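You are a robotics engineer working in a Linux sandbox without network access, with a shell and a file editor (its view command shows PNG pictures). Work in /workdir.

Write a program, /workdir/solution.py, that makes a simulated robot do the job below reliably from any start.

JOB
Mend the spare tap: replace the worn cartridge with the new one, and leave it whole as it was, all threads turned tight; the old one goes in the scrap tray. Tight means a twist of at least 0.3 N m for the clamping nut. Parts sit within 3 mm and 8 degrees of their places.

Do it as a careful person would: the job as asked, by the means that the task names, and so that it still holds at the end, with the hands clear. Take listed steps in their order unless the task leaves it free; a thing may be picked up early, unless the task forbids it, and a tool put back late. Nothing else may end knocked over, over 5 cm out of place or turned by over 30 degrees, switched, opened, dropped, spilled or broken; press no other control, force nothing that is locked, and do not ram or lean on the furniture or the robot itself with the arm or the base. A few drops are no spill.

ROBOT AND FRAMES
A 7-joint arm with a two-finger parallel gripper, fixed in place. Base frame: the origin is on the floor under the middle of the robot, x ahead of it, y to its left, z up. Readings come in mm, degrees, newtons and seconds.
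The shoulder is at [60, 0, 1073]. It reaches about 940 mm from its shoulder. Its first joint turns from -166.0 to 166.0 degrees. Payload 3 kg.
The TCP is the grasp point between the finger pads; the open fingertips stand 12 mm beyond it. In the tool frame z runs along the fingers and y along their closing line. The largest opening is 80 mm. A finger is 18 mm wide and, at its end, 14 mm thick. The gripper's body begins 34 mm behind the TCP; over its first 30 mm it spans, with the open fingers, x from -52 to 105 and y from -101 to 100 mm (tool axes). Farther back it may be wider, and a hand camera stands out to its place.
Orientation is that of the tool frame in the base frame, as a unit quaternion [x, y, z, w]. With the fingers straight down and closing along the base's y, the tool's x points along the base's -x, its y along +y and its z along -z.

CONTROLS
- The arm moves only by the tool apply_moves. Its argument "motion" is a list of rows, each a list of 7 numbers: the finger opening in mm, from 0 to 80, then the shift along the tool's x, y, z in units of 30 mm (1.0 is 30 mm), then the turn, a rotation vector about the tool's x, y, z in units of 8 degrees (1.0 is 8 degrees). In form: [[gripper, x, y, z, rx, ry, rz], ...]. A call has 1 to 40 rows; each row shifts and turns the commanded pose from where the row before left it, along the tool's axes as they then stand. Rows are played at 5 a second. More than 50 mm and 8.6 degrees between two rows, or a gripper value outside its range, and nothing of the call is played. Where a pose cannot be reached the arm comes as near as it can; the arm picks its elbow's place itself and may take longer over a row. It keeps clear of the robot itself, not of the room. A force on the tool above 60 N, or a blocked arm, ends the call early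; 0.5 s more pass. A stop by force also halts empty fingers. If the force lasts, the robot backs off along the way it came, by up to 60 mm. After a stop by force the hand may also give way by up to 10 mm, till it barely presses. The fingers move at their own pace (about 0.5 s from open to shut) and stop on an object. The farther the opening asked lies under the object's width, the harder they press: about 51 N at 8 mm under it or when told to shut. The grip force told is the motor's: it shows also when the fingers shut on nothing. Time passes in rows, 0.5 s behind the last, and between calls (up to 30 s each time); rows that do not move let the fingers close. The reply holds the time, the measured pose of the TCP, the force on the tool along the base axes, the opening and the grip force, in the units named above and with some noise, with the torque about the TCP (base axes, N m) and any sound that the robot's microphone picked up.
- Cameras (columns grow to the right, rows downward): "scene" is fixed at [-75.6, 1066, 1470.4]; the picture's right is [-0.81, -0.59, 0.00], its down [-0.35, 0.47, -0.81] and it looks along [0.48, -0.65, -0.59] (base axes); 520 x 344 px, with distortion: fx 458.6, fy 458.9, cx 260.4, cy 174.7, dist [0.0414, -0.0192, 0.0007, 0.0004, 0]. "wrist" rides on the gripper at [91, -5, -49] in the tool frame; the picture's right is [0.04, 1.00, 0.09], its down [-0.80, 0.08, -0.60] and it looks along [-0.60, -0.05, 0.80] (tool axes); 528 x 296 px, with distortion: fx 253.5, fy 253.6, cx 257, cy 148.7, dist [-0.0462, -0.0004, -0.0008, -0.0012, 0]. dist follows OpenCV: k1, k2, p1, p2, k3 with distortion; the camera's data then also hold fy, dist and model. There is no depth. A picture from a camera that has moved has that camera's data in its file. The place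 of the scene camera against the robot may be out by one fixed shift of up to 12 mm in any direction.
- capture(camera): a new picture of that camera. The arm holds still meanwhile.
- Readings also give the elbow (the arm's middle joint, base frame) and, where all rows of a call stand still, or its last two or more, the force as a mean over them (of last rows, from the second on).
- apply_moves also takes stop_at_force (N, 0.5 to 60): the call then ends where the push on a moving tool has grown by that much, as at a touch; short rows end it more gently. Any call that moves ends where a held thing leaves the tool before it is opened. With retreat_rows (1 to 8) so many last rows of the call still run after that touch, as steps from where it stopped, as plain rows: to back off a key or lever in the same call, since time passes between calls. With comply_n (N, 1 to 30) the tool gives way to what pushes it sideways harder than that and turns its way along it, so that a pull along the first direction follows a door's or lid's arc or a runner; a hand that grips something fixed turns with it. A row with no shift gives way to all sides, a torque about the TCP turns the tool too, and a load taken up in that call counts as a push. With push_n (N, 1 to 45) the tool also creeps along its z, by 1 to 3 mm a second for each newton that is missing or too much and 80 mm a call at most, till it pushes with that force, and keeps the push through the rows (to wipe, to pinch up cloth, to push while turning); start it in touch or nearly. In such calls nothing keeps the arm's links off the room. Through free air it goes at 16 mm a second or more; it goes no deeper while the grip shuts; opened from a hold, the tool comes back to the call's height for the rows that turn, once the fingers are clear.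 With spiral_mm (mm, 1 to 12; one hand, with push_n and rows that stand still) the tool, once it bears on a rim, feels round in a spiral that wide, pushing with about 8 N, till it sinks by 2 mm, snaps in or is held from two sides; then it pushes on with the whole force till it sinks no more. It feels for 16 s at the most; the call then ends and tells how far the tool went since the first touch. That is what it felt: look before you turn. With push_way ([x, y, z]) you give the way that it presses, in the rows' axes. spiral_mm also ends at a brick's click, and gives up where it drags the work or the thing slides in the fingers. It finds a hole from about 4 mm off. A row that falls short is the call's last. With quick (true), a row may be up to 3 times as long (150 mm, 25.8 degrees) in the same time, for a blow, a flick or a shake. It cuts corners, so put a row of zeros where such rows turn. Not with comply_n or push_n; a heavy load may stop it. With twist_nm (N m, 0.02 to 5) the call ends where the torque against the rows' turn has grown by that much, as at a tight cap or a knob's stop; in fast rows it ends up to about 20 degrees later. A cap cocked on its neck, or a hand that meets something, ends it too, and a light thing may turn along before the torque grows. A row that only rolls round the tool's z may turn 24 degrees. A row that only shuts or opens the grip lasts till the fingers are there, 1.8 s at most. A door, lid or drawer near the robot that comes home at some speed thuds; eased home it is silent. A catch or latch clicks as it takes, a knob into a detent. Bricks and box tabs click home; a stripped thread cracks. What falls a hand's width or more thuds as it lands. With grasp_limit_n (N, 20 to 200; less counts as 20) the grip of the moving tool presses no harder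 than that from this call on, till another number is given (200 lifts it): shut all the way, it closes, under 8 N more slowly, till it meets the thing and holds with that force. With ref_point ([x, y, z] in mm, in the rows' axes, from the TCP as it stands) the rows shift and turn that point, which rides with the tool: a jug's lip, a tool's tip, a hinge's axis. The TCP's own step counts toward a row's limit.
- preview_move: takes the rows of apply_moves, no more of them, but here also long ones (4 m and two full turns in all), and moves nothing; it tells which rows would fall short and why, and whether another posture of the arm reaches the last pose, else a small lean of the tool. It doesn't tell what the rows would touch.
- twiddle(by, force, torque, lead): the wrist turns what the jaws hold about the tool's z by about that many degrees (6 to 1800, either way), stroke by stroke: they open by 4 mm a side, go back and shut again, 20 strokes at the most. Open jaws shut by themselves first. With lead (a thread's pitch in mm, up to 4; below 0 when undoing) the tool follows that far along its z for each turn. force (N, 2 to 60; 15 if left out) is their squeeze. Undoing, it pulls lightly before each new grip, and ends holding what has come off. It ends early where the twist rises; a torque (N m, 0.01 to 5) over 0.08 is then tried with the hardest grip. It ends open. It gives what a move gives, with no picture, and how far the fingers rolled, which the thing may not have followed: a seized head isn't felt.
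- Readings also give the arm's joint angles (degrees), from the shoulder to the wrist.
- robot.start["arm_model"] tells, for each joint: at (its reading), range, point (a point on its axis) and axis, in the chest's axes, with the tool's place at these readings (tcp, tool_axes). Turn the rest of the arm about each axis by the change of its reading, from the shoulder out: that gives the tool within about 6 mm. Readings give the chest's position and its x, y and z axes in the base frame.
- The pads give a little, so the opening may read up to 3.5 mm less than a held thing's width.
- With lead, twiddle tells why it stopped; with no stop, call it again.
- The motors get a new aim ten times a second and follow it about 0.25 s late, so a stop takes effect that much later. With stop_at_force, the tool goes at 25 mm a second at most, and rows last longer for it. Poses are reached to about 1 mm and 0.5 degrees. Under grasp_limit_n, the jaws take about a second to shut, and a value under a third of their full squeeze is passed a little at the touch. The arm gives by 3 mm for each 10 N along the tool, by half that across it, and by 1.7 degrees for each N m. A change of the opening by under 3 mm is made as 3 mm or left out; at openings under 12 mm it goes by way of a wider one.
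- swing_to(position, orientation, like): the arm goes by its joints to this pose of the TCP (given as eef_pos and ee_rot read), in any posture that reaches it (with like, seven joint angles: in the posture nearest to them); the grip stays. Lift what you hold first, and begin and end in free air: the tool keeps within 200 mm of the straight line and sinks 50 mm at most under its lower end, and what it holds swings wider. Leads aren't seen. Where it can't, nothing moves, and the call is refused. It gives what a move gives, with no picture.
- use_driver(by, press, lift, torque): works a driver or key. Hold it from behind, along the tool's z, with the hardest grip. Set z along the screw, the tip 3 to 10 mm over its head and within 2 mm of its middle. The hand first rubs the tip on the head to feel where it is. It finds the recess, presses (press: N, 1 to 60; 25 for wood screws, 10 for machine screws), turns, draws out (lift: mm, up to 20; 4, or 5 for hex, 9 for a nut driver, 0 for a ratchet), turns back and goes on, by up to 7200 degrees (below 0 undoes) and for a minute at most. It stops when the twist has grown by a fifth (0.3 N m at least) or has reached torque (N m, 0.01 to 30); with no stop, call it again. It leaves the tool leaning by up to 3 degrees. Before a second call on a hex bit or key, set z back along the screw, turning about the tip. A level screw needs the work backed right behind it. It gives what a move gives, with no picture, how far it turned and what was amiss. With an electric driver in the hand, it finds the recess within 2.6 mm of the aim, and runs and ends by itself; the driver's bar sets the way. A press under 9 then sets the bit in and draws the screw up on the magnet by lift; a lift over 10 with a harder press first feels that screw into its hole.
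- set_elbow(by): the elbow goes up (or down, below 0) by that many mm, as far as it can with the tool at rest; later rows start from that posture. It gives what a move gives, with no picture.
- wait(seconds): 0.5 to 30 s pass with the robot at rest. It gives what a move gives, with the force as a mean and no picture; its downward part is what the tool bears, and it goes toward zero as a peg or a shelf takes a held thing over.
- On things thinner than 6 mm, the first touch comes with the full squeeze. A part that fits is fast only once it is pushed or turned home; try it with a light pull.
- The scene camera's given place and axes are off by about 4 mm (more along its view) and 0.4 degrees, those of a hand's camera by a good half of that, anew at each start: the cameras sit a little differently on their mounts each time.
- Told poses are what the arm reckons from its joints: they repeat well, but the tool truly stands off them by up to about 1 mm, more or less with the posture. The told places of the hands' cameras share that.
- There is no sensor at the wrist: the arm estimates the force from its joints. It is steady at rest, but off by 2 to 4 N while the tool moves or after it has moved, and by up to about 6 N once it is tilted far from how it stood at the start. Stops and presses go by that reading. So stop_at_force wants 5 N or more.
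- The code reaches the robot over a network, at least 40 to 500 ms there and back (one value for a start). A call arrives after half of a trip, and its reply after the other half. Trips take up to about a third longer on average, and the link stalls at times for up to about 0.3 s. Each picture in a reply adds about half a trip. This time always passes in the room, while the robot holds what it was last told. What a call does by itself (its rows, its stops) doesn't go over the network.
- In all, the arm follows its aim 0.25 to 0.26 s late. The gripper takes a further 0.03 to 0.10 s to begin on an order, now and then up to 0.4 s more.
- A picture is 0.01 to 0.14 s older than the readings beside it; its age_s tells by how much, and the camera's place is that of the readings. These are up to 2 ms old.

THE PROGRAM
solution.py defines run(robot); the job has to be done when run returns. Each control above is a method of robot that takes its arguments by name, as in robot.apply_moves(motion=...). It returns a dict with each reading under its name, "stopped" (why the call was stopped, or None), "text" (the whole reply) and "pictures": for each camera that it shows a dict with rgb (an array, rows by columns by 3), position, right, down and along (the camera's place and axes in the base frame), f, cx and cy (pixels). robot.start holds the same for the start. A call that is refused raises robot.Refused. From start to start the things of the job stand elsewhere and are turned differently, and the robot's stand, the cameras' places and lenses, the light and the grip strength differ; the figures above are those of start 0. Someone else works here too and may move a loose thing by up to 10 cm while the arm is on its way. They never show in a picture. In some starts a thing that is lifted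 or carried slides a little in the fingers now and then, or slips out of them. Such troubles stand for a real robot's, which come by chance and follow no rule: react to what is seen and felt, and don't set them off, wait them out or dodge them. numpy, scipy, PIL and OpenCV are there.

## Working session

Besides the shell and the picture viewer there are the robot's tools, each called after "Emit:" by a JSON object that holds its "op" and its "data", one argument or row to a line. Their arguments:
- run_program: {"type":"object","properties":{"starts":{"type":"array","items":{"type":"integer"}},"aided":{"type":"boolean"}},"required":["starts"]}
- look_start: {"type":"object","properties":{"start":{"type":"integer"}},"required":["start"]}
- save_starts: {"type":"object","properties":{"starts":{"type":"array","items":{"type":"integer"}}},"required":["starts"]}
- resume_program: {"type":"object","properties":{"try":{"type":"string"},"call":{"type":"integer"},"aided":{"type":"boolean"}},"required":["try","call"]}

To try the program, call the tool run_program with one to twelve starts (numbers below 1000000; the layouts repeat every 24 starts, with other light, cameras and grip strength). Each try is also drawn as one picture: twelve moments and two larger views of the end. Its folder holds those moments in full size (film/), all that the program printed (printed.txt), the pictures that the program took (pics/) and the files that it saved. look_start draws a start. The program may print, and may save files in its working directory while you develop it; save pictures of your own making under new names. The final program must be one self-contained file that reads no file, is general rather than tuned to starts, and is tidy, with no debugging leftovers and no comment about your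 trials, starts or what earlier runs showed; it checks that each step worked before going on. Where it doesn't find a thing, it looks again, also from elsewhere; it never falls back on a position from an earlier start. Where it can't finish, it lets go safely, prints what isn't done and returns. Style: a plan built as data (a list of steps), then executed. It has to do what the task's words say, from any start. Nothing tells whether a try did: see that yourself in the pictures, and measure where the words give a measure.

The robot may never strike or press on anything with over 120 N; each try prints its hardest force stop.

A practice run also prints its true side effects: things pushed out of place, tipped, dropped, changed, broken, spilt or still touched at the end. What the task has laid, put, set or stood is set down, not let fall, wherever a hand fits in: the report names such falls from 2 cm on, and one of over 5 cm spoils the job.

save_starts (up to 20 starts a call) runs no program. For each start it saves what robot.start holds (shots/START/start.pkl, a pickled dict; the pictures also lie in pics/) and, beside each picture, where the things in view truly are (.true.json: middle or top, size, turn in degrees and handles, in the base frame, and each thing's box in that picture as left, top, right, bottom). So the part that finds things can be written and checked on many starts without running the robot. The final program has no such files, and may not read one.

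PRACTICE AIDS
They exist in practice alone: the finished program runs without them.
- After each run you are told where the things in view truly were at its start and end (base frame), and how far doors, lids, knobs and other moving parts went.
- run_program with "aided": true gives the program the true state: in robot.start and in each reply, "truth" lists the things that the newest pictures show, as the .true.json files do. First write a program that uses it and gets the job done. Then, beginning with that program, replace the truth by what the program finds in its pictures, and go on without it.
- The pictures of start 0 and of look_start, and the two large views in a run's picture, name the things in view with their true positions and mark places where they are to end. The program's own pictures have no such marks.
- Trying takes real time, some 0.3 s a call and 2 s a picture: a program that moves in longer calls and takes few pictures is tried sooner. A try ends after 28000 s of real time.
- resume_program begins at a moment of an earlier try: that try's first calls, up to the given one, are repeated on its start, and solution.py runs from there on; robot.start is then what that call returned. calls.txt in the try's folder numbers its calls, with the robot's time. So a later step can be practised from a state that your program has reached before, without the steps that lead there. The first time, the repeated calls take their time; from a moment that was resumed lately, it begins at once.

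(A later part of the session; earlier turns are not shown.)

View /tmp/z.png

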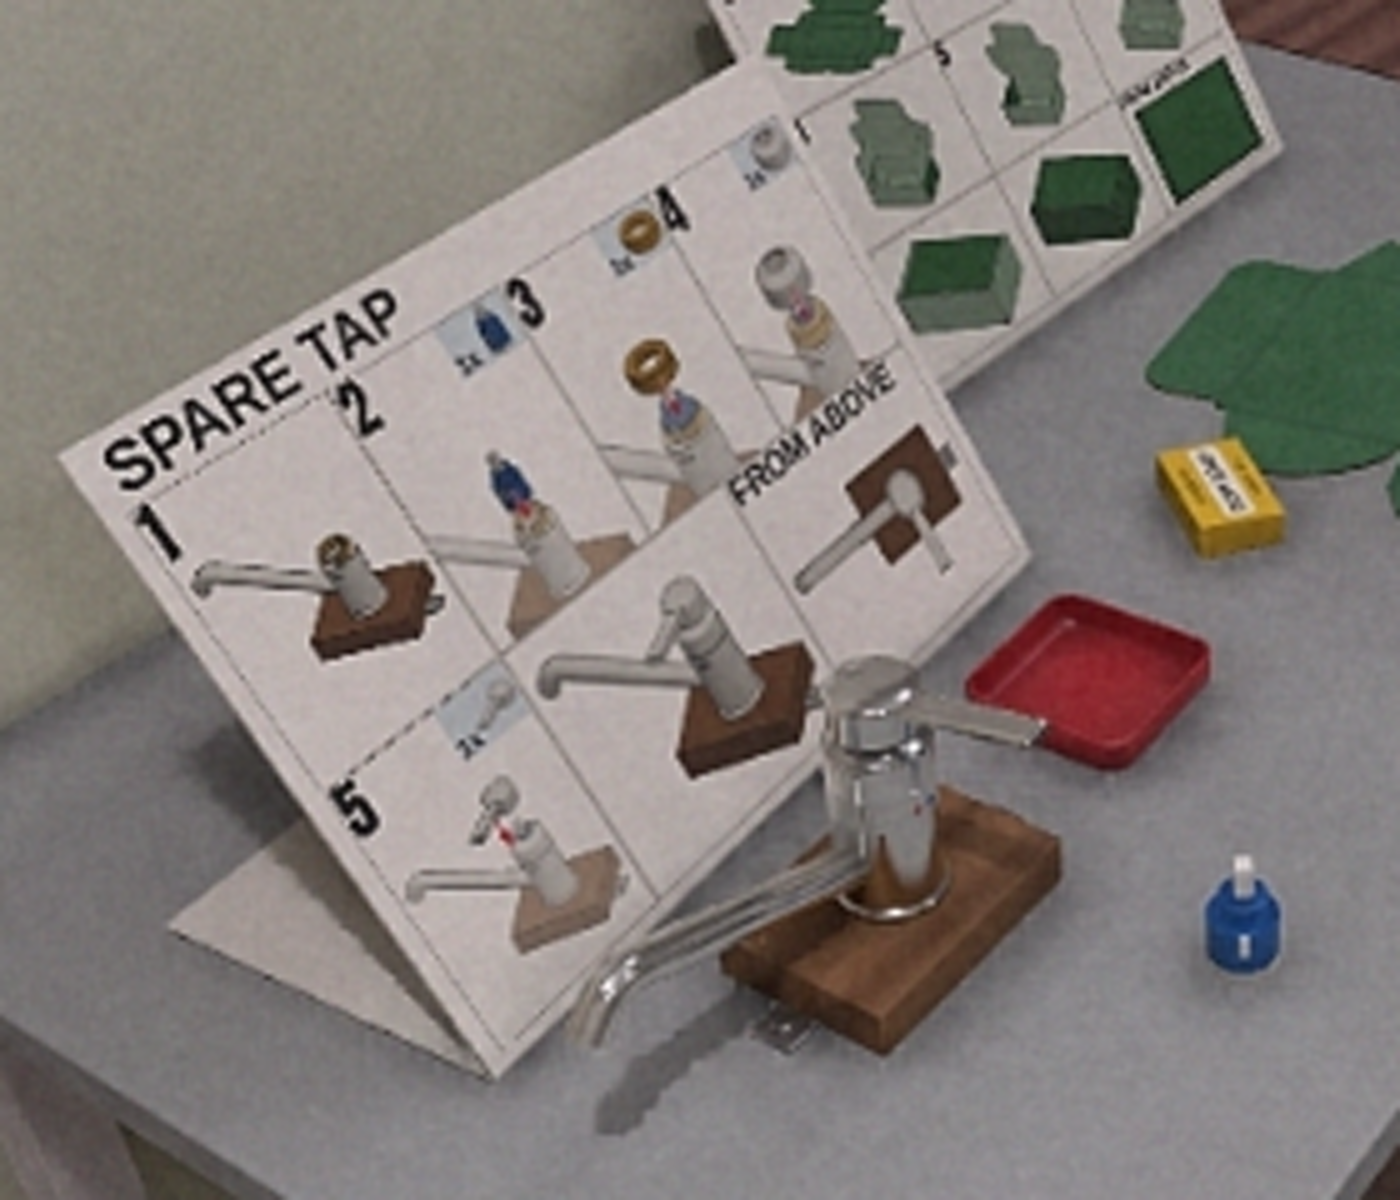

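View /tmp/m0.png

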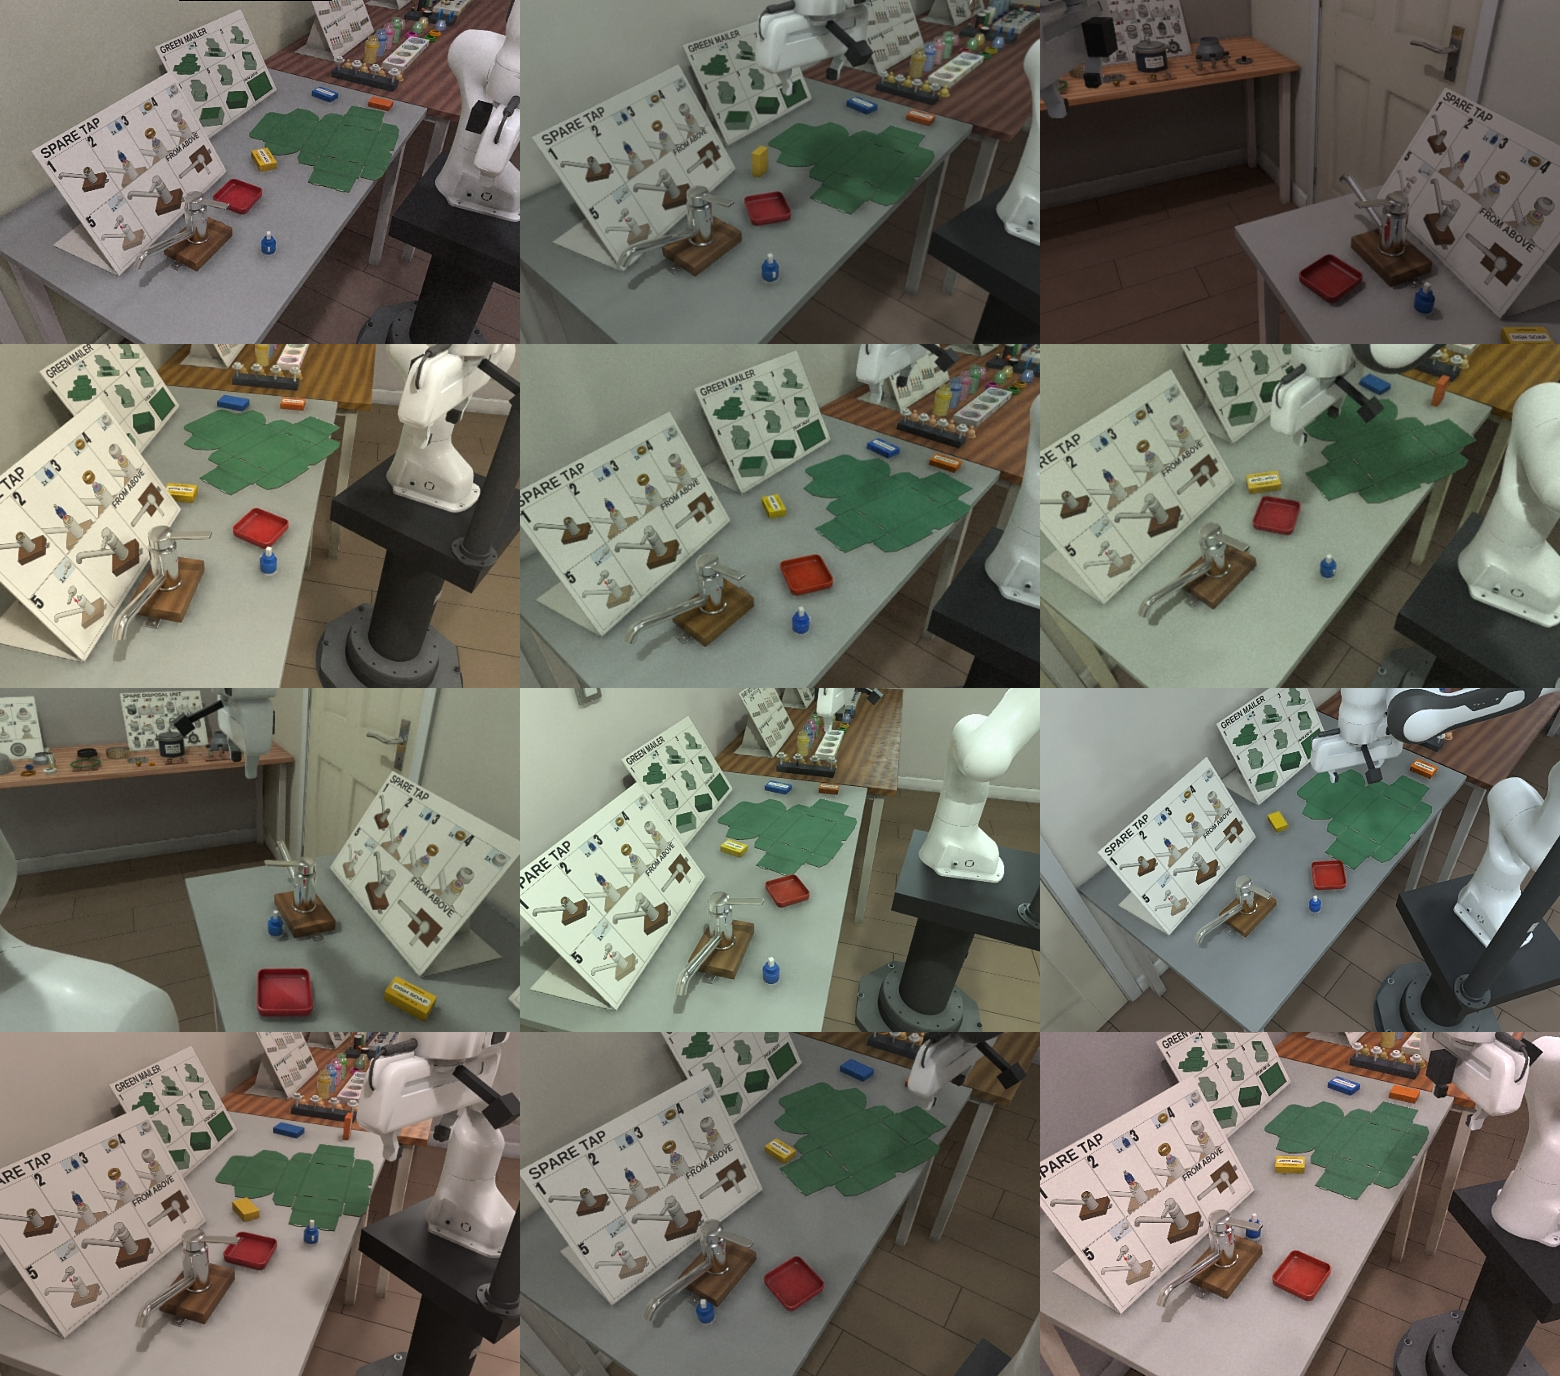

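View /tmp/m1.png

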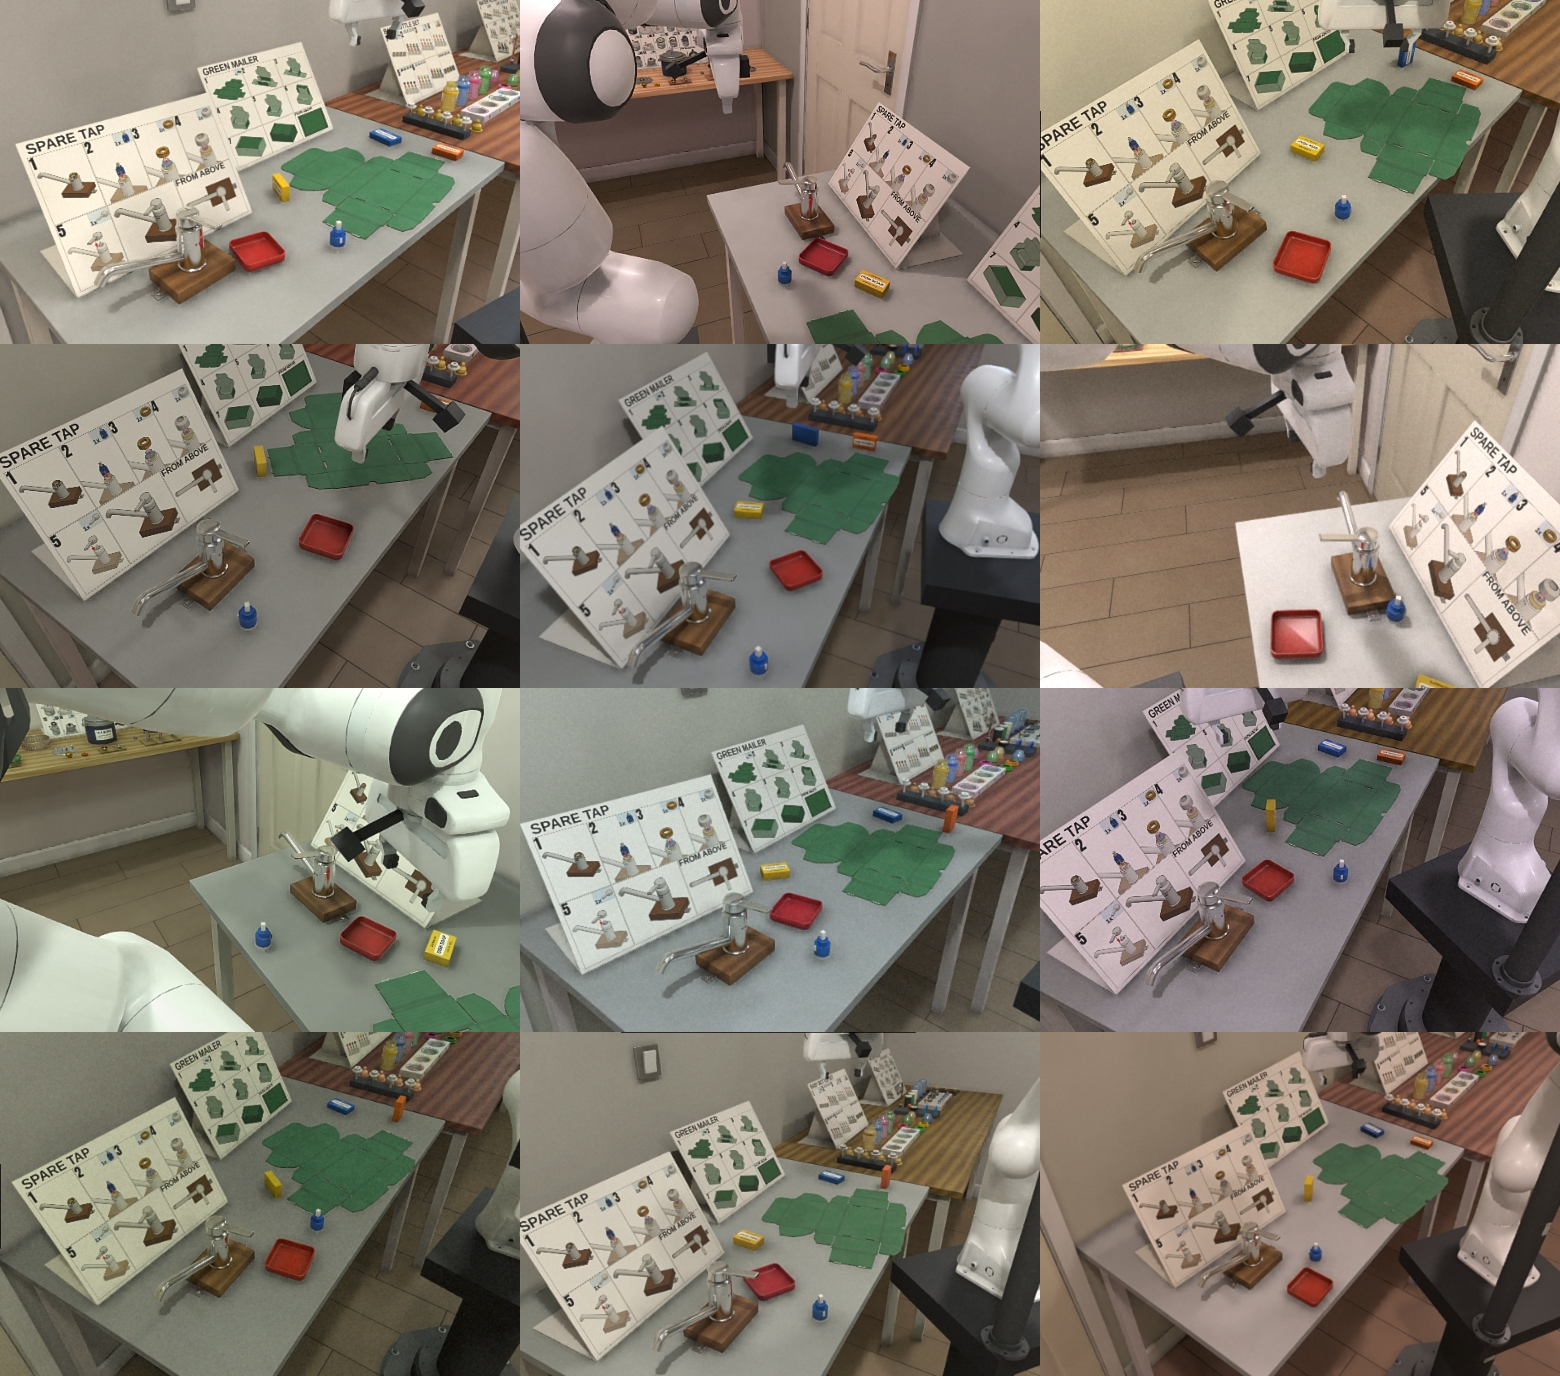

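```bash
mkdir -p /workdir/dev; cd /workdir; cat > dev/lib0.py <<'EOF'
import numpy as np, cv2, pickle
from scipy.spatial.transform import Rotation as Rot
def down(yaw, tilt=0.0):
    """fingers down, tool x along heading yaw"""
    c,s=np.cos(np.radians(yaw)),np.sin(np.radians(yaw))
    R=np.array([[c,s,0],[s,-c,0],[0,0,-1.0]]).T
    return R@Rot.from_euler('y',tilt,degrees=True).as_matrix()
def hd(a): return np.array([np.cos(np.radians(a)),np.sin(np.radians(a)),0])
Z=np.array([0,0,1.0])
class Arm:
    def __init__(s,robot):
        s.r=robot; s.take(robot.start); s.grip=80.0 if s.last['width']>78 else (0 if s.last['grip_force']>5 else s.last['width']); s.n=0; s.truth={}
        s.tr(robot.start)
    def tr(s,o):
        for t in o.get('truth') or []:
            s.truth.setdefault(t['name'],{}).update(t)
    def take(s,o):
        s.last=o; s.p=np.array(o['eef_pos'],float); s.R=Rot.from_quat(o['ee_rot']).as_matrix(); return o
    def rows(s,way,step=40,turn=8.0):
        p,R=s.p,s.R; out=[]
        for (q,Q,g) in way:
            rv=Rot.from_matrix(R.T@Q).as_rotvec(degrees=True)
            n=int(max(1,np.ceil(np.linalg.norm(q-p)/step),np.ceil(np.linalg.norm(rv)/turn)))
            d=(q-p)/n
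            for i in range(n):
                out.append([float(g),*(R.T@d/30),*(rv/n/8)])
                R=R@Rot.from_rotvec(rv/n,degrees=True).as_matrix()
            p=q
        return [[float(v) for v in r] for r in out]
    def go(s,p=None,R=None,g=None,step=40,turn=8.0,still=0,say=None,**kw):
        p=s.p if p is None else np.array(p,float); R=s.R if R is None else R
        if g is not None: s.grip=g
        rows=s.rows([(p,R,s.grip)],step,turn)+[[float(s.grip),0,0,0,0,0,0]]*still
        for i in range(0,len(rows),40):
            o=s.take(s.r.apply_moves(motion=rows[i:i+40],**kw))
            if o['stopped']: break
        s.show(say or 'go',p)
        return o
    def show(s,t,p=None):
        o=s.last
        print(t,'t',o['clock'],'p',s.p,'err',None if p is None else np.round(s.p-p,1),'yaw %.1f'%np.degrees(np.arctan2(s.R[1,0],s.R[0,0])),'F',o['force'],'T',o['torque'],'w',o['width'],o['grip_force'],'stop',o['stopped'],extra(o))
    def snap(s,name,cam='wrist'):
        o=s.r.capture(camera=cam); s.tr(o)
        pic=o['pictures'][cam]
        pickle.dump(dict(pic=pic,truth=o.get('truth'),p=s.p,R=s.R),open(f'{name}.pkl','wb'))
        return pic
def extra(o):
    keys=('clock','eef_pos','ee_rot','force:','torque','width','grip_force','joint','elbow','chest')
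    return [l for l in o['text'].split('\n') if not l.startswith(keys)]
EOF
cat > dev/e1.py <<'EOF'
def run(robot):
    a=Arm(robot)
    T=a.truth
    c=np.array(T['dome cover']['centre']); h=T['mixer handle']['yaw']-90
    top=T['mixer handle']['foot_top_z'][1]
    ax=np.array([c[0],c[1],0])
    nc=np.array(T['new cartridge']['centre'])
    o=a.go(ax+Z*(top+170)+hd(h)*60,down(h,25))
    print(o['text'],o.keys(),o['pictures'].keys())
    a.snap('a0')
    a.go(ax+Z*(top+120)+hd(h)*0,down(h,-15)); a.snap('leaf')
    a.go(ax+Z*(top+50),down(h)); a.snap('a1')
    a.go(ax+Z*(top+50),down(h+60)); a.snap('a2')
    a.go(ax+Z*(top+50),down(h-60)); a.snap('a3')
    a.go([nc[0],nc[1],top+50],down(h))
    a.go(nc+Z*70,down(h)); a.snap('c1')
    a.go(nc+Z*70,down(h-60)); a.snap('c2')
    a.go([nc[0],nc[1],top+50],down(h))
    a.go(ax+Z*(top+50),down(h))
    a.go(ax+Z*(top-15),down(h),step=15); a.snap('a4')
    a.go(g=0,say='shut',still=2); a.snap('a5')
    for i in range(6):
        a.go(a.p+Z*4,step=2,still=2,say='pull')
    a.go(a.p+Z*30,say='up'); a.snap('a6'); a.snap('s6','scene')
    for k,v in a.truth.items():
        if 'green' not in k: print(v)
EOF
cat dev/lib0.py dev/e1.py > solution.py
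```

```text
(no output)
```

Emit:
{"op": "run_program", "data": {
  "starts": [0],
  "aided": true
}}

```text
start 0: the program ran to its end; ended at 34 s after 30 calls; force stops 0; side effects: tp handle is still touched; picture: runs/003_start0/film.png
truly, at the start (base frame, mm): new cartridge middle [334.0, 485.0, 766.0], turned -143.0 degrees; dome cover middle [472.0, 559.0, 842.0], turned -86.0 degrees; mixer handle middle [438.0, 557.0, 873.0], turned -86.0 degrees; scrap tray top [502.0, 383.0, 741.0], turned -84.0 degrees
truly, at the end (base frame, mm): new cartridge middle [334.0, 485.0, 766.0], turned -143.0 degrees; dome cover middle [472.0, 559.0, 842.0], turned -86.0 degrees; mixer handle middle [439.0, 553.0, 925.0], turned -81.0 degrees; worn cartridge middle [471.0, 559.0, 842.0], turned -81.0 degrees; scrap tray top [502.0, 383.0, 741.0], turned -84.0 degrees; spare tap leaflet middle [666.0, 531.0, 870.0], turned -82.0 degrees; scrap tray middle [502.0, 383.0, 748.0], turned -84.0 degrees; dish soap bar middle [547.0, 211.0, 748.0], turned -35.0 degrees; green mailer left inner wall middle [351.0, 175.0, 739.0], turned to 0.0 degrees (shut 90.0, open 0.0)
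truly, parts that move: green mailer left inner wall turns from 90 (shut) to 0 (open) degrees: 0 at the start, 0 to 0 on the way, 0 at the end; green mailer left wall top turns from 90 (shut) to 0 (open) degrees: 0 at the start, 0 to 0 on the way, 0 at the end; green mailer left outer wall turns from 90 (shut) to 0 (open) degrees: 0 at the start, 0 to 0 on the way, 0 at the end; green mailer left back ear turns from 90 (shut) to 0 (open) degrees: 0 at the start, 0 to 0 on the way, 0 at the end; green mailer left front ear turns from 90 (shut) to 0 (open) degrees: -0 at the start, -0 to -0 on the way, -0 at the end; green mailer left lid wing turns from 90 (shut) to 0 (open) degrees: 0 at the start, 0 to 0 on the way, 0 at the end
0.0, -0.1] w 80.1 0.0 stop None []
go t 22.9 p [472.  559.  875.9] err [ 0.   0.  -0.1] yaw -176.2 F [-0.2, -0.6, -0.4] T [0.08, 0.01, 0.18] w 80.1 0.1 stop None []
shut t 24.6 p [471.8 559.3 875.7] err [-0.2  0.3 -0.2] yaw -176.2 F [2.3, 2.5, -0.8] T [-0.01, 0.05, 0.16] w 39.8 49.5 stop None ['mean force: [1.44, 1.67, -0.8]']
pull t 26.1 p [471.8 559.3 875.7] err [ 0.  0. -4.] yaw -176.2 F [4.3, 5.1, -7.7] T [0.09, -0.01, 0.15] w 39.8 50.1 stop None ['mean force: [4.22, 5.11, -7.63]']
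pull t 27.5 p [471.8 559.3 875.7] err [ 0.  0. -4.] yaw -176.2 F [6.1, 7.7, -14.8] T [0.16, -0.07, 0.15] w 39.8 49.9 stop None ['mean force: [6.12, 7.77, -14.6]']
pull t 28.8 p [471.8 559.3 875.7] err [ 0.  0. -4.] yaw -176.2 F [8.0, 10.3, -21.7] T [0.17, -0.08, 0.11] w 39.8 49.4 stop None ['mean force: [8.04, 10.35, -21.73]']
pull t 30.2 p [471.7 559.3 875.8] err [-0.1  0.  -3.9] yaw -176.3 F [7.3, 10.5, -28.1] T [0.11, -0.04, 0.03] w 39.8 49.2 stop None ['mean force: [7.37, 10.55, -28.06]']
pull t 31.6 p [471.4 559.4 877.5] err [-0.3  0.1 -2.3] yaw -176.4 F [7.3, 11.8, -30.9] T [0.24, -0.01, -0.05] w 39.5 48.2 stop None ['mean force: [7.92, 12.52, -31.85]']
pull t 33.0 p [471.6 558.9 900.1] err [ 0.2 -0.5 18.6] yaw -176.2 F [0.3, -0.9, -1.1] T [0.09, 0.06, -0.04] w 39.5 48.4 stop None ['mean force: [-0.11, -0.32, -0.78]', 'heard: pop']
up t 33.7 p [471.  558.4 929.3] err [-0.6 -0.5 -0.8] yaw -176.2 F [-0.8, 0.9, -3.1] T [-0.11, -0.02, 0.1] w 39.5 48.0 stop None []
{'name': 'new cartridge', 'centre': [334.0, 485.0, 766.0], 'size': [32.0, 34.0, 57.0], 'yaw': -143.0, 'tilt': 0, 'foot_top_z': [737.0, 795.0]}
{'name': 'dome cover', 'centre': [472.0, 559.0, 842.0], 'size': [46.0, 46.0, 24.0], 'yaw': -86.0, 'tilt': 0, 'foot_top_z': [830.0, 854.0]}
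{'name': 'mixer handle', 'centre': [439.0, 553.0, 925.0], 'size': [41.0, 108.0, 34.0], 'yaw': -81.0, 'tilt': 1, 'foot_top_z': [908.0, 943.0]}
{'name': 'scrap tray', 'top': [502.0, 383.0, 741.0], 'size': [97.0, 97.0, 22.0], 'yaw': -84.0, 'centre': [502.0, 383.0, 748.0], 'tilt': 0, 'foot_top_z': [737.0, 759.0]}
{'name': 'spare tap leaflet', 'centre': [666.0, 531.0, 870.0], 'size': [420.0, 193.0, 265.0], 'yaw': -82.0, 'tilt': 0, 'foot_top_z': [737.0, 1003.0]}
{'name': 'dish soap bar', 'centre': [547.0, 211.0, 748.0], 'size': [79.0, 49.0, 22.0], 'yaw': -35.0, 'tilt': 0, 'foot_top_z': [737.0, 759.0]}
{'name': 'worn cartridge', 'centre': [471.0, 559.0, 842.0], 'size': [32.0, 34.0, 57.0], 'yaw': -81.0, 'tilt': 0, 'foot_top_z': [813.0, 871.0]}
```

```bash
cd /workdir; ls runs/003_start0 runs/003_start0/pics; head -30 runs/003_start0/printed.txt | cut -c1-250; cat > dev/mont.py <<'EOF'
import sys,pickle,cv2,numpy as np
# mont.py out cols scale files...  (file may be name:x0,y0,x1,y1)
out,cols,sc=sys.argv[1],int(sys.argv[2]),float(sys.argv[3])
ims=[]
for f in sys.argv[4:]:
    box=None
    if ':' in f: f,b=f.split(':'); box=list(map(int,b.split(',')))
    im=pickle.load(open(f,'rb'))['pic']['rgb'][:,:,::-1] if f.endswith('pkl') else cv2.imread(f)
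    if box: im=im[box[1]:box[3],box[0]:box[2]]
    im=cv2.resize(np.ascontiguousarray(im),None,fx=sc,fy=sc,interpolation=cv2.INTER_CUBIC if sc>1 else cv2.INTER_AREA)
    cv2.putText(im,'/'.join(f.split('/')[-2:])[-28:],(3,12),0,0.4,(0,255,255),1)
    ims.append(im)
H=max(i.shape[0] for i in ims);W=max(i.shape[1] for i in ims)
ims=[np.pad(i,((0,H-i.shape[0]),(0,W-i.shape[1]),(0,0))) for i in ims]
while len(ims)%cols: ims.append(ims[0]*0)
cv2.imwrite(out,np.vstack([np.hstack(ims[i:i+cols]) for i in range(0,len(ims),cols)]))
EOF
R=runs/003_start0; python3 dev/mont.py /tmp/a.png 2 1.5 $R/{a0,leaf,a1,a2,c1,c2,a5,a6}.pkl
```

```text
runs/003_start0:
a0.pkl
a1.pkl
a2.pkl
a3.pkl
a4.pkl
a5.pkl
a6.pkl
c1.pkl
c2.pkl
calls.txt
film
film.png
leaf.pkl
pics
printed.txt
s6.pkl
solution.py

runs/003_start0/pics:
000_scene.json
000_scene.png
000_wrist.json
000_wrist.png
002_wrist.json
002_wrist.png
004_wrist.json
004_wrist.png
007_wrist.json
007_wrist.png
009_wrist.json
009_wrist.png
012_wrist.json
012_wrist.png
015_wrist.json
015_wrist.png
018_wrist.json
018_wrist.png
023_wrist.json
023_wrist.png
025_wrist.json
025_wrist.png
034_wrist.json
034_wrist.png
035_scene.json
035_scene.png
go t 3.2 p [ 412.1  554.3 1060.4] err [-0.  -0.5 -0.6] yaw -176.1 F [0.0, 1.4, -1.6] T [-0.12, 0.0, 0.0] w 80.1 0.0 stop None []
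clock: 3.2
eef_pos: [412.1, 554.3, 1060.4]
ee_rot: [-0.034, 0.976, -0.009, -0.215]
force: [0.0, 1.4, -1.6]
torque: [-0.12, 0.0, 0.0]
width: 80.1
grip_force: 0.0
joint angles: [48.8, 31.8, 4.3, 74.0, 16.0, 91.3, 46.7]
elbow: [211.1, 182.0, 1298.0]
joints allow a turn about the tool's z of: [80.0, -290.0]
chest position: [0.0, -0.2, 1073.0]
chest axes: [[1.0, -0.0001, 0.0], [0.0001, 1.0, 0.0001], [0.0, -0.0001, 1.0]] dict_keys(['stopped', 'text', 'clock', 'eef_pos', 'ee_rot', 'force', 'torque', 'width', 'grip_force', 'joint angles', 'elbow', "joints allow a turn about the tool's z of", 
go t 4.9 p [ 471.2  559.8 1012.6] err [-0.8  0.8  1.6] yaw -175.8 F [-0.4, -0.8, -0.6] T [0.09, -0.14, 0.13] w 80.1 0.0 stop None []
go t 6.0 p [472.1 558.3 940.3] err [ 0.1 -0.7 -0.7] yaw -176.2 F [1.2, 0.3, 0.8] T [0.01, 0.1, -0.06] w 80.1 0.1 stop None []
go t 8.2 p [472.5 559.1 940.2] err [ 0.5  0.1 -0.8] yaw -116.0 F [-0.4, 0.2, -1.1] T [-0.01, 0.08, 0.11] w 80.1 0.2 stop None []
go t 12.1 p [472.8 559.  942.1] err [0.8 0.  1.1] yaw 123.5 F [0.2, 0.8, -0.9] T [-0.15, -0.05, -0.05] w 80.1 0.0 stop None []
go t 14.4 p [333.5 483.8 940.4] err [-0.5 -1.2 -0.6] yaw -175.4 F [0.9, 0.7, -2.3] T [-0.01, 0.19, -0.05] w 80.1 0.0 stop None []
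go t 15.6 p [334.3 485.4 835.8] err [ 0.3  0.4 -0.2] yaw -176.1 F [0.6, 0.6, -0.5] T [-0.06, 0.07, 0.1] w 80.1 0.0 stop None []
go t 17.9 p [318.1 498.3 835.1] err [-15.9  13.3  -0.9] yaw 131.0 F [-28.0, 32.1, -6.5] T [-1.9, -1.05, 3.64] w 80.1 0.0 stop None ['heard: pop']
go t 19.9 p [351.6 464.4 940.9] err [ 17.6 -20.6  -0.1] yaw 177.1 F [-1.0, -0.5, -1.6] T [0.04, -0.12, -0.15] w 80.1 0.0 stop None ['heard: snap']
go t 21.3 p [472.6 559.4 941.9] err [0.6 0.4 0.9] yaw -176.1 F [-0.2, 1.3, -0.1] T [-0.12, 0.0, -0.1] w 80.1 0.0 stop None []
go t 22.9 p [472.  559.  875.9] err [ 0.   0.  -0.1] yaw -176.2 F [-0.2, -0.6, -0.4] T [0.08, 0.01, 0.18] w 80.1 0.1 stop None []
shut t 24.6 p [471.8 559.3 875.7] err [-0.2  0.3 -0.2] yaw -176.2 F [2.3, 2.5, -0.8] T [-0.01, 0.05, 0.16] w 39.8 49.5 stop None ['mean force: [1.44, 1.67, -0.8]']
pull t 26.1 p [471.8 559.3 875.7] err [ 0.  0. -4.] yaw -176.2 F [4.3, 5.1, -7.7] T [0.09, -0.01, 0.15] w 39.8 50.1 stop None ['mean force: [4.22, 5.11, -7.63]']
pull t 27.5 p [471.8 559.3 875.7] err [ 0.  0. -4.] yaw -176.2 F [6.1, 7.7, -14.8] T [0.16, -0.07, 0.15] w 39.8 49.9 stop None ['mean force: [6.12, 7.77, -14.6]']
pull t 28.8 p [471.8 559.3 875.7] err [ 0.  0. -4.] yaw -176.2 F [8.0, 10.3, -21.7] T [0.17, -0.08, 0.11] w 39.8 49.4 stop None ['mean force: [8.04, 10.35, -21.73]']
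pull t 30.2 p [471.7 559.3 875.8] err [-0.1  0.  -3.9] yaw -176.3 F [7.3, 10.5, -28.1] T [0.11, -0.04, 0.03] w 39.8 49.2 stop None ['mean force: [7.37, 10.55, -28.06]']
pull t 31.6 p [471.4 559.4 877.5] err [-0.3  0.1 -2.3] yaw -176.4 F [7.3, 11.8, -30.9] T [0.24, -0.01, -0.05] w 39.5 48.2 stop None ['mean force: [7.92, 12.52, -31.85]']
pull t 33.0 p [471.6 558.9 900.1] err [ 0.2 -0.5 18.6] yaw -176.2 F [0.3, -0.9, -1.1] T [0.09, 0.06, -0.04] w 39.5 48.4 stop None ['mean force: [-0.11, -0.32, -0.78]', 'heard: pop']
```

View /tmp/a.png

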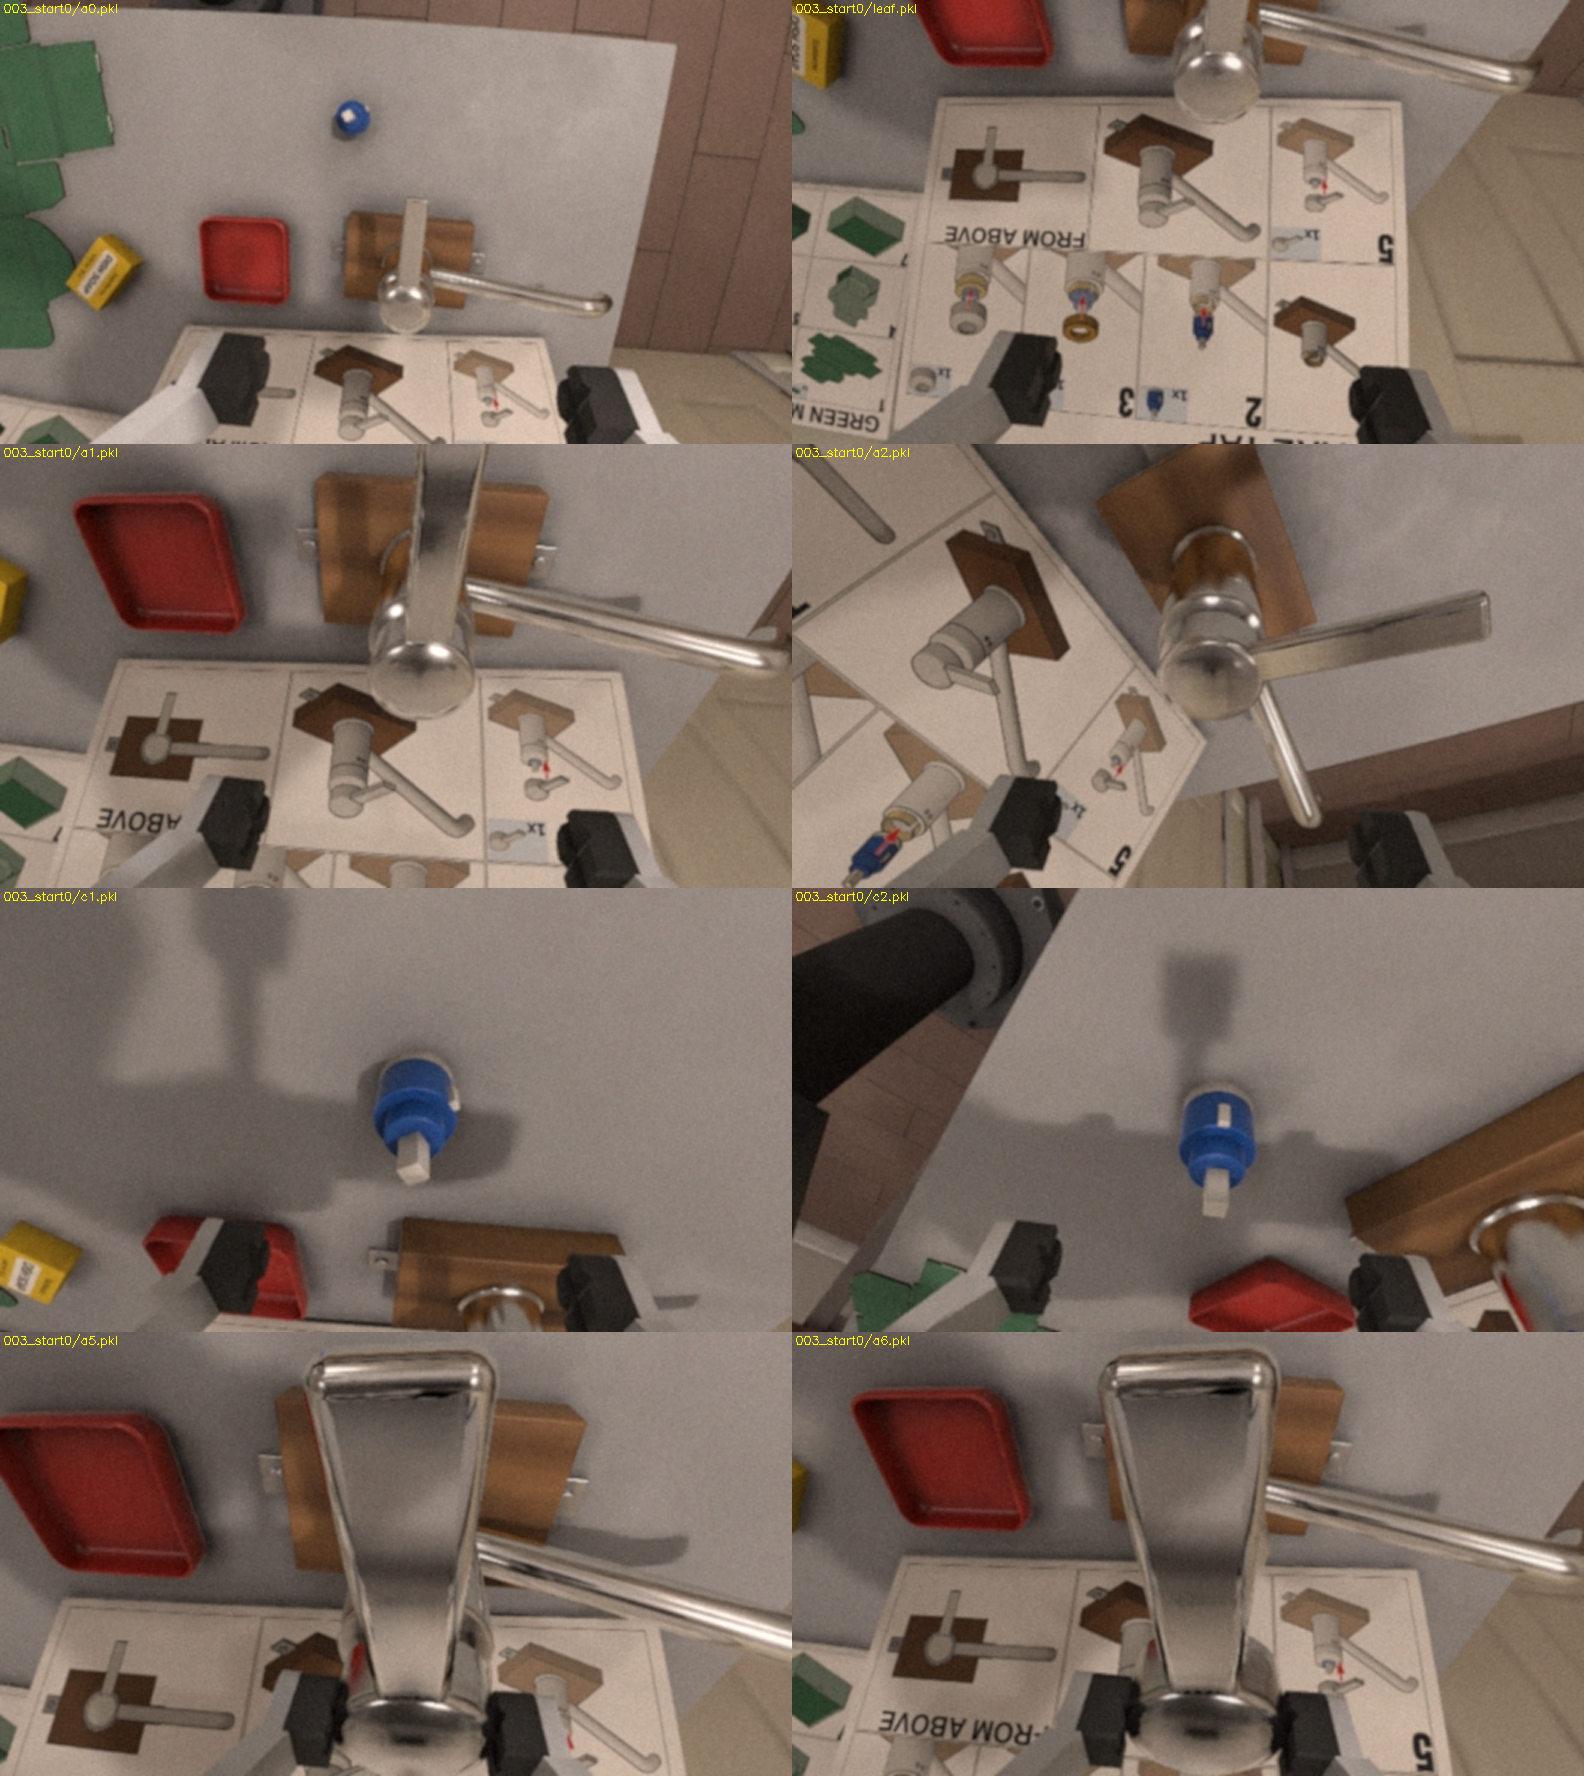

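```bash
cd /workdir; cat > dev/e2.py <<'EOF'
def pt(a,*names):
    for n in names: print('   TRUE',a.truth.get(n))
def run(robot):
    a=Arm(robot)
    T=a.truth
    c=np.array(T['dome cover']['centre']); h=T['mixer handle']['yaw']-90
    foot,top=T['mixer handle']['foot_top_z']
    dfoot,dtop=T['dome cover']['foot_top_z']
    tz=T['new cartridge']['foot_top_z'][0]
    ax=np.array([c[0],c[1],0])
    a.go(ax+Z*(top+50),down(h))
    a.go(ax+Z*(top-15),down(h),step=15,g=60)
    a.go(g=0,say='shut',still=2)
    a.go(a.p+Z*40,step=4,say='pull')
    spot=ax+hd(h)*110+hd(h-90)*150
    a.go(spot+Z*(top+30),down(h))
    a.go(spot+Z*(tz+top-15-foot+8),down(h),step=20)
    a.go(a.p-Z*14,step=2,stop_at_force=6,say='touch')
    a.go(g=60,say='open')
    a.go(a.p+Z*70); a.snap('h1'); pt(a,'mixer handle'); a.snap('hs','scene')
    a.go(spot+Z*(top+30),down(h))
    a.go(ax+Z*(top+30),down(h)); a.snap('d1');pt(a,'dome cover','worn cartridge')
    a.go(ax+Z*(dfoot+14),down(h),step=15); a.snap('d2')
    for i in range(3):
        o=a.take(robot.twiddle(by=-720,force=25,lead=-1.5)); a.show('tw')
        a.snap('d3'); pt(a,'dome cover')
        if o['grip_force']>3: break
    a.grip=35
    a.go(a.p+Z*50,step=10,say='up')
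    a.snap('d4'); pt(a,'dome cover','worn cartridge','clamping nut')
EOF
cat dev/lib0.py dev/e2.py > solution.py
```

```text
(no output)
```

Emit:
{"op": "run_program", "data": {
  "starts": [0],
  "aided": true
}}

```text
start 0: the program ran to its end; ended at 39 s after 20 calls; force stops 0; side effects: tp cover is still touched; picture: runs/004_start0/film.png
truly, at the start (base frame, mm): new cartridge middle [334.0, 485.0, 766.0], turned -143.0 degrees; dome cover middle [472.0, 559.0, 842.0], turned -86.0 degrees; mixer handle middle [438.0, 557.0, 873.0], turned -86.0 degrees; scrap tray top [502.0, 383.0, 741.0], turned -84.0 degrees
truly, at the end (base frame, mm): new cartridge middle [334.0, 485.0, 766.0], turned -143.0 degrees; clamping nut middle [472.0, 559.0, 840.0], turned 22.0 degrees; dome cover middle [472.0, 560.0, 893.0], turned -17.0 degrees; mixer handle middle [317.0, 700.0, 754.0], turned -86.0 degrees; worn cartridge middle [471.0, 559.0, 842.0], turned -86.0 degrees; scrap tray top [502.0, 383.0, 741.0], turned -84.0 degrees; spare tap leaflet middle [666.0, 531.0, 870.0], turned -82.0 degrees; scrap tray middle [502.0, 383.0, 748.0], turned -84.0 degrees; dish soap bar middle [547.0, 211.0, 748.0], turned -35.0 degrees; green mailer left inner wall middle [351.0, 175.0, 739.0], turned to 0.0 degrees (shut 90.0, open 0.0)
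truly, parts that move: green mailer left inner wall turns from 90 (shut) to 0 (open) degrees: 0 at the start, 0 to 0 on the way, 0 at the end; green mailer left wall top turns from 90 (shut) to 0 (open) degrees: 0 at the start, 0 to 0 on the way, 0 at the end; green mailer left lid wing turns from 90 (shut) to 0 (open) degrees: 0 at the start, 0 to 0 on the way, 0 at the end
.5 -0.2  6.7] yaw -175.9 F [0.3, -0.1, 1.0] T [0.05, 0.04, 0.14] w 39.8 50.3 stop stopped in row 6: the force on the tool changed by as much as was asked; the commanded pose now lies on the row's line, as far along as the tool got ["stopped in row 6: the force on the tool changed by as much as was asked; the commanded pose now lies on the row's line, as far along as the tool got"]
open t 15.6 p [351.4 701.8 758.2] err [ 0.   0.  -0.1] yaw -175.9 F [-0.2, 0.2, -0.1] T [0.01, -0.04, 0.11] w 59.9 0.0 stop None ['mean force: [-0.08, 0.09, 0.13]']
go t 16.6 p [350.5 701.4 827.7] err [-0.9 -0.4 -0.5] yaw -175.9 F [-0.6, -0.1, -1.7] T [-0.07, -0.03, 0.16] w 59.9 0.0 stop None []
   TRUE {'name': 'mixer handle', 'centre': [317.0, 700.0, 754.0], 'size': [41.0, 108.0, 34.0], 'yaw': -86.0, 'tilt': 0, 'foot_top_z': [737.0, 772.0]}
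go t 17.9 p [351.6 700.3 921.1] err [-0.2 -0.7  0.1] yaw -175.9 F [0.0, -0.6, -1.0] T [0.0, 0.05, 0.1] w 59.9 0.1 stop None []
go t 19.5 p [471.5 558.4 920.7] err [-0.5 -0.6 -0.3] yaw -176.3 F [0.0, 0.3, -1.0] T [-0.04, -0.03, 0.2] w 59.9 0.0 stop None []
   TRUE {'name': 'dome cover', 'centre': [472.0, 559.0, 842.0], 'size': [46.0, 46.0, 24.0], 'yaw': -86.0, 'tilt': 0, 'foot_top_z': [830.0, 854.0]}
   TRUE {'name': 'worn cartridge', 'centre': [471.0, 559.0, 842.0], 'size': [32.0, 34.0, 57.0], 'yaw': -86.0, 'tilt': 0, 'foot_top_z': [813.0, 871.0]}
go t 21.4 p [472.4 558.9 843.8] err [ 0.4 -0.1 -0.2] yaw -175.9 F [-0.6, 0.1, 0.4] T [0.07, 0.03, 0.01] w 59.9 0.0 stop None []
tw t 37.4 p [472.6 559.4 845.1] err None yaw -74.3 F [0.9, -0.8, 0.5] T [0.07, 0.04, 0.01] w 46.5 49.7 stop it has come off its thread and is still held ['heard: pop', 'fingers rolled: -103.0', 'strokes: 3', 'stopped: it has come off its thread and is still held']
   TRUE {'name': 'dome cover', 'centre': [472.0, 560.0, 843.0], 'size': [46.0, 46.0, 24.0], 'yaw': -17.0, 'tilt': 0, 'foot_top_z': [831.0, 855.0]}
up t 39.1 p [472.6 559.3 894.9] err [ 0.  -0.1 -0.2] yaw -74.3 F [1.7, 0.6, -1.6] T [-0.13, 0.2, -0.06] w 46.5 50.2 stop None []
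   TRUE {'name': 'dome cover', 'centre': [472.0, 560.0, 893.0], 'size': [46.0, 46.0, 24.0], 'yaw': -17.0, 'tilt': 0, 'foot_top_z': [881.0, 905.0]}
   TRUE {'name': 'worn cartridge', 'centre': [471.0, 559.0, 842.0], 'size': [32.0, 34.0, 57.0], 'yaw': -86.0, 'tilt': 0, 'foot_top_z': [813.0, 871.0]}
   TRUE {'name': 'clamping nut', 'centre': [472.0, 559.0, 840.0], 'size': [42.0, 42.0, 13.0], 'yaw': 22.0, 'tilt': 0, 'foot_top_z': [834.0, 847.0]}
```

```bash
cd /workdir; R=runs/004_start0; cat $R/calls.txt | cut -c1-150 | tail -8; head -8 $R/printed.txt | cut -c1-220; python3 dev/mont.py /tmp/a.png 2 1.5 $R/{h1,d1,d2,d4}.pkl
```

```text
13 19.5 s apply_moves
14 19.6 s capture
15 21.4 s apply_moves
16 21.5 s capture
17 37.4 s twiddle
18 37.5 s capture
19 39.1 s apply_moves
20 39.2 s capture
go t 3.5 p [471.8 558.3 939.4] err [-0.2 -0.7 -1.6] yaw -175.8 F [-1.3, -0.1, -1.5] T [-0.05, -0.12, 0.09] w 80.1 0.0 stop None []
go t 5.0 p [472.3 560.1 876.7] err [0.3 1.1 0.7] yaw -176.2 F [-0.4, 0.7, -0.6] T [-0.11, -0.09, 0.2] w 59.9 0.1 stop None []
shut t 6.4 p [472.5 559.1 877. ] err [ 0.2 -1.   0.3] yaw -176.2 F [-0.2, -2.7, 0.7] T [-0.11, -0.21, 0.17] w 39.8 50.6 stop None ['mean force: [-0.37, -1.81, 0.62]']
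pull t 9.0 p [471.6 559.6 916.8] err [-0.9  0.5 -0.2] yaw -176.2 F [-0.2, -0.3, -3.2] T [-0.12, -0.12, -0.07] w 39.8 50.8 stop None ['heard: pop']
go t 10.6 p [352.8 700.1 921.4] err [ 1.  -0.9  0.4] yaw -176.0 F [0.9, -0.2, -2.1] T [-0.02, 0.0, -0.01] w 39.8 49.8 stop None []
go t 12.7 p [350.9 702.  765.6] err [-0.9  1.   0.6] yaw -175.9 F [0.4, -0.3, -1.3] T [0.11, -0.06, 0.04] w 39.8 50.5 stop None []
touch t 14.6 p [351.4 701.8 758.3] err [ 0.5 -0.2  6.7] yaw -175.9 F [0.3, -0.1, 1.0] T [0.05, 0.04, 0.14] w 39.8 50.3 stop stopped in row 6: the force on the tool changed by as much as was asked; the commanded pose now 
open t 15.6 p [351.4 701.8 758.2] err [ 0.   0.  -0.1] yaw -175.9 F [-0.2, 0.2, -0.1] T [0.01, -0.04, 0.11] w 59.9 0.0 stop None ['mean force: [-0.08, 0.09, 0.13]']
```

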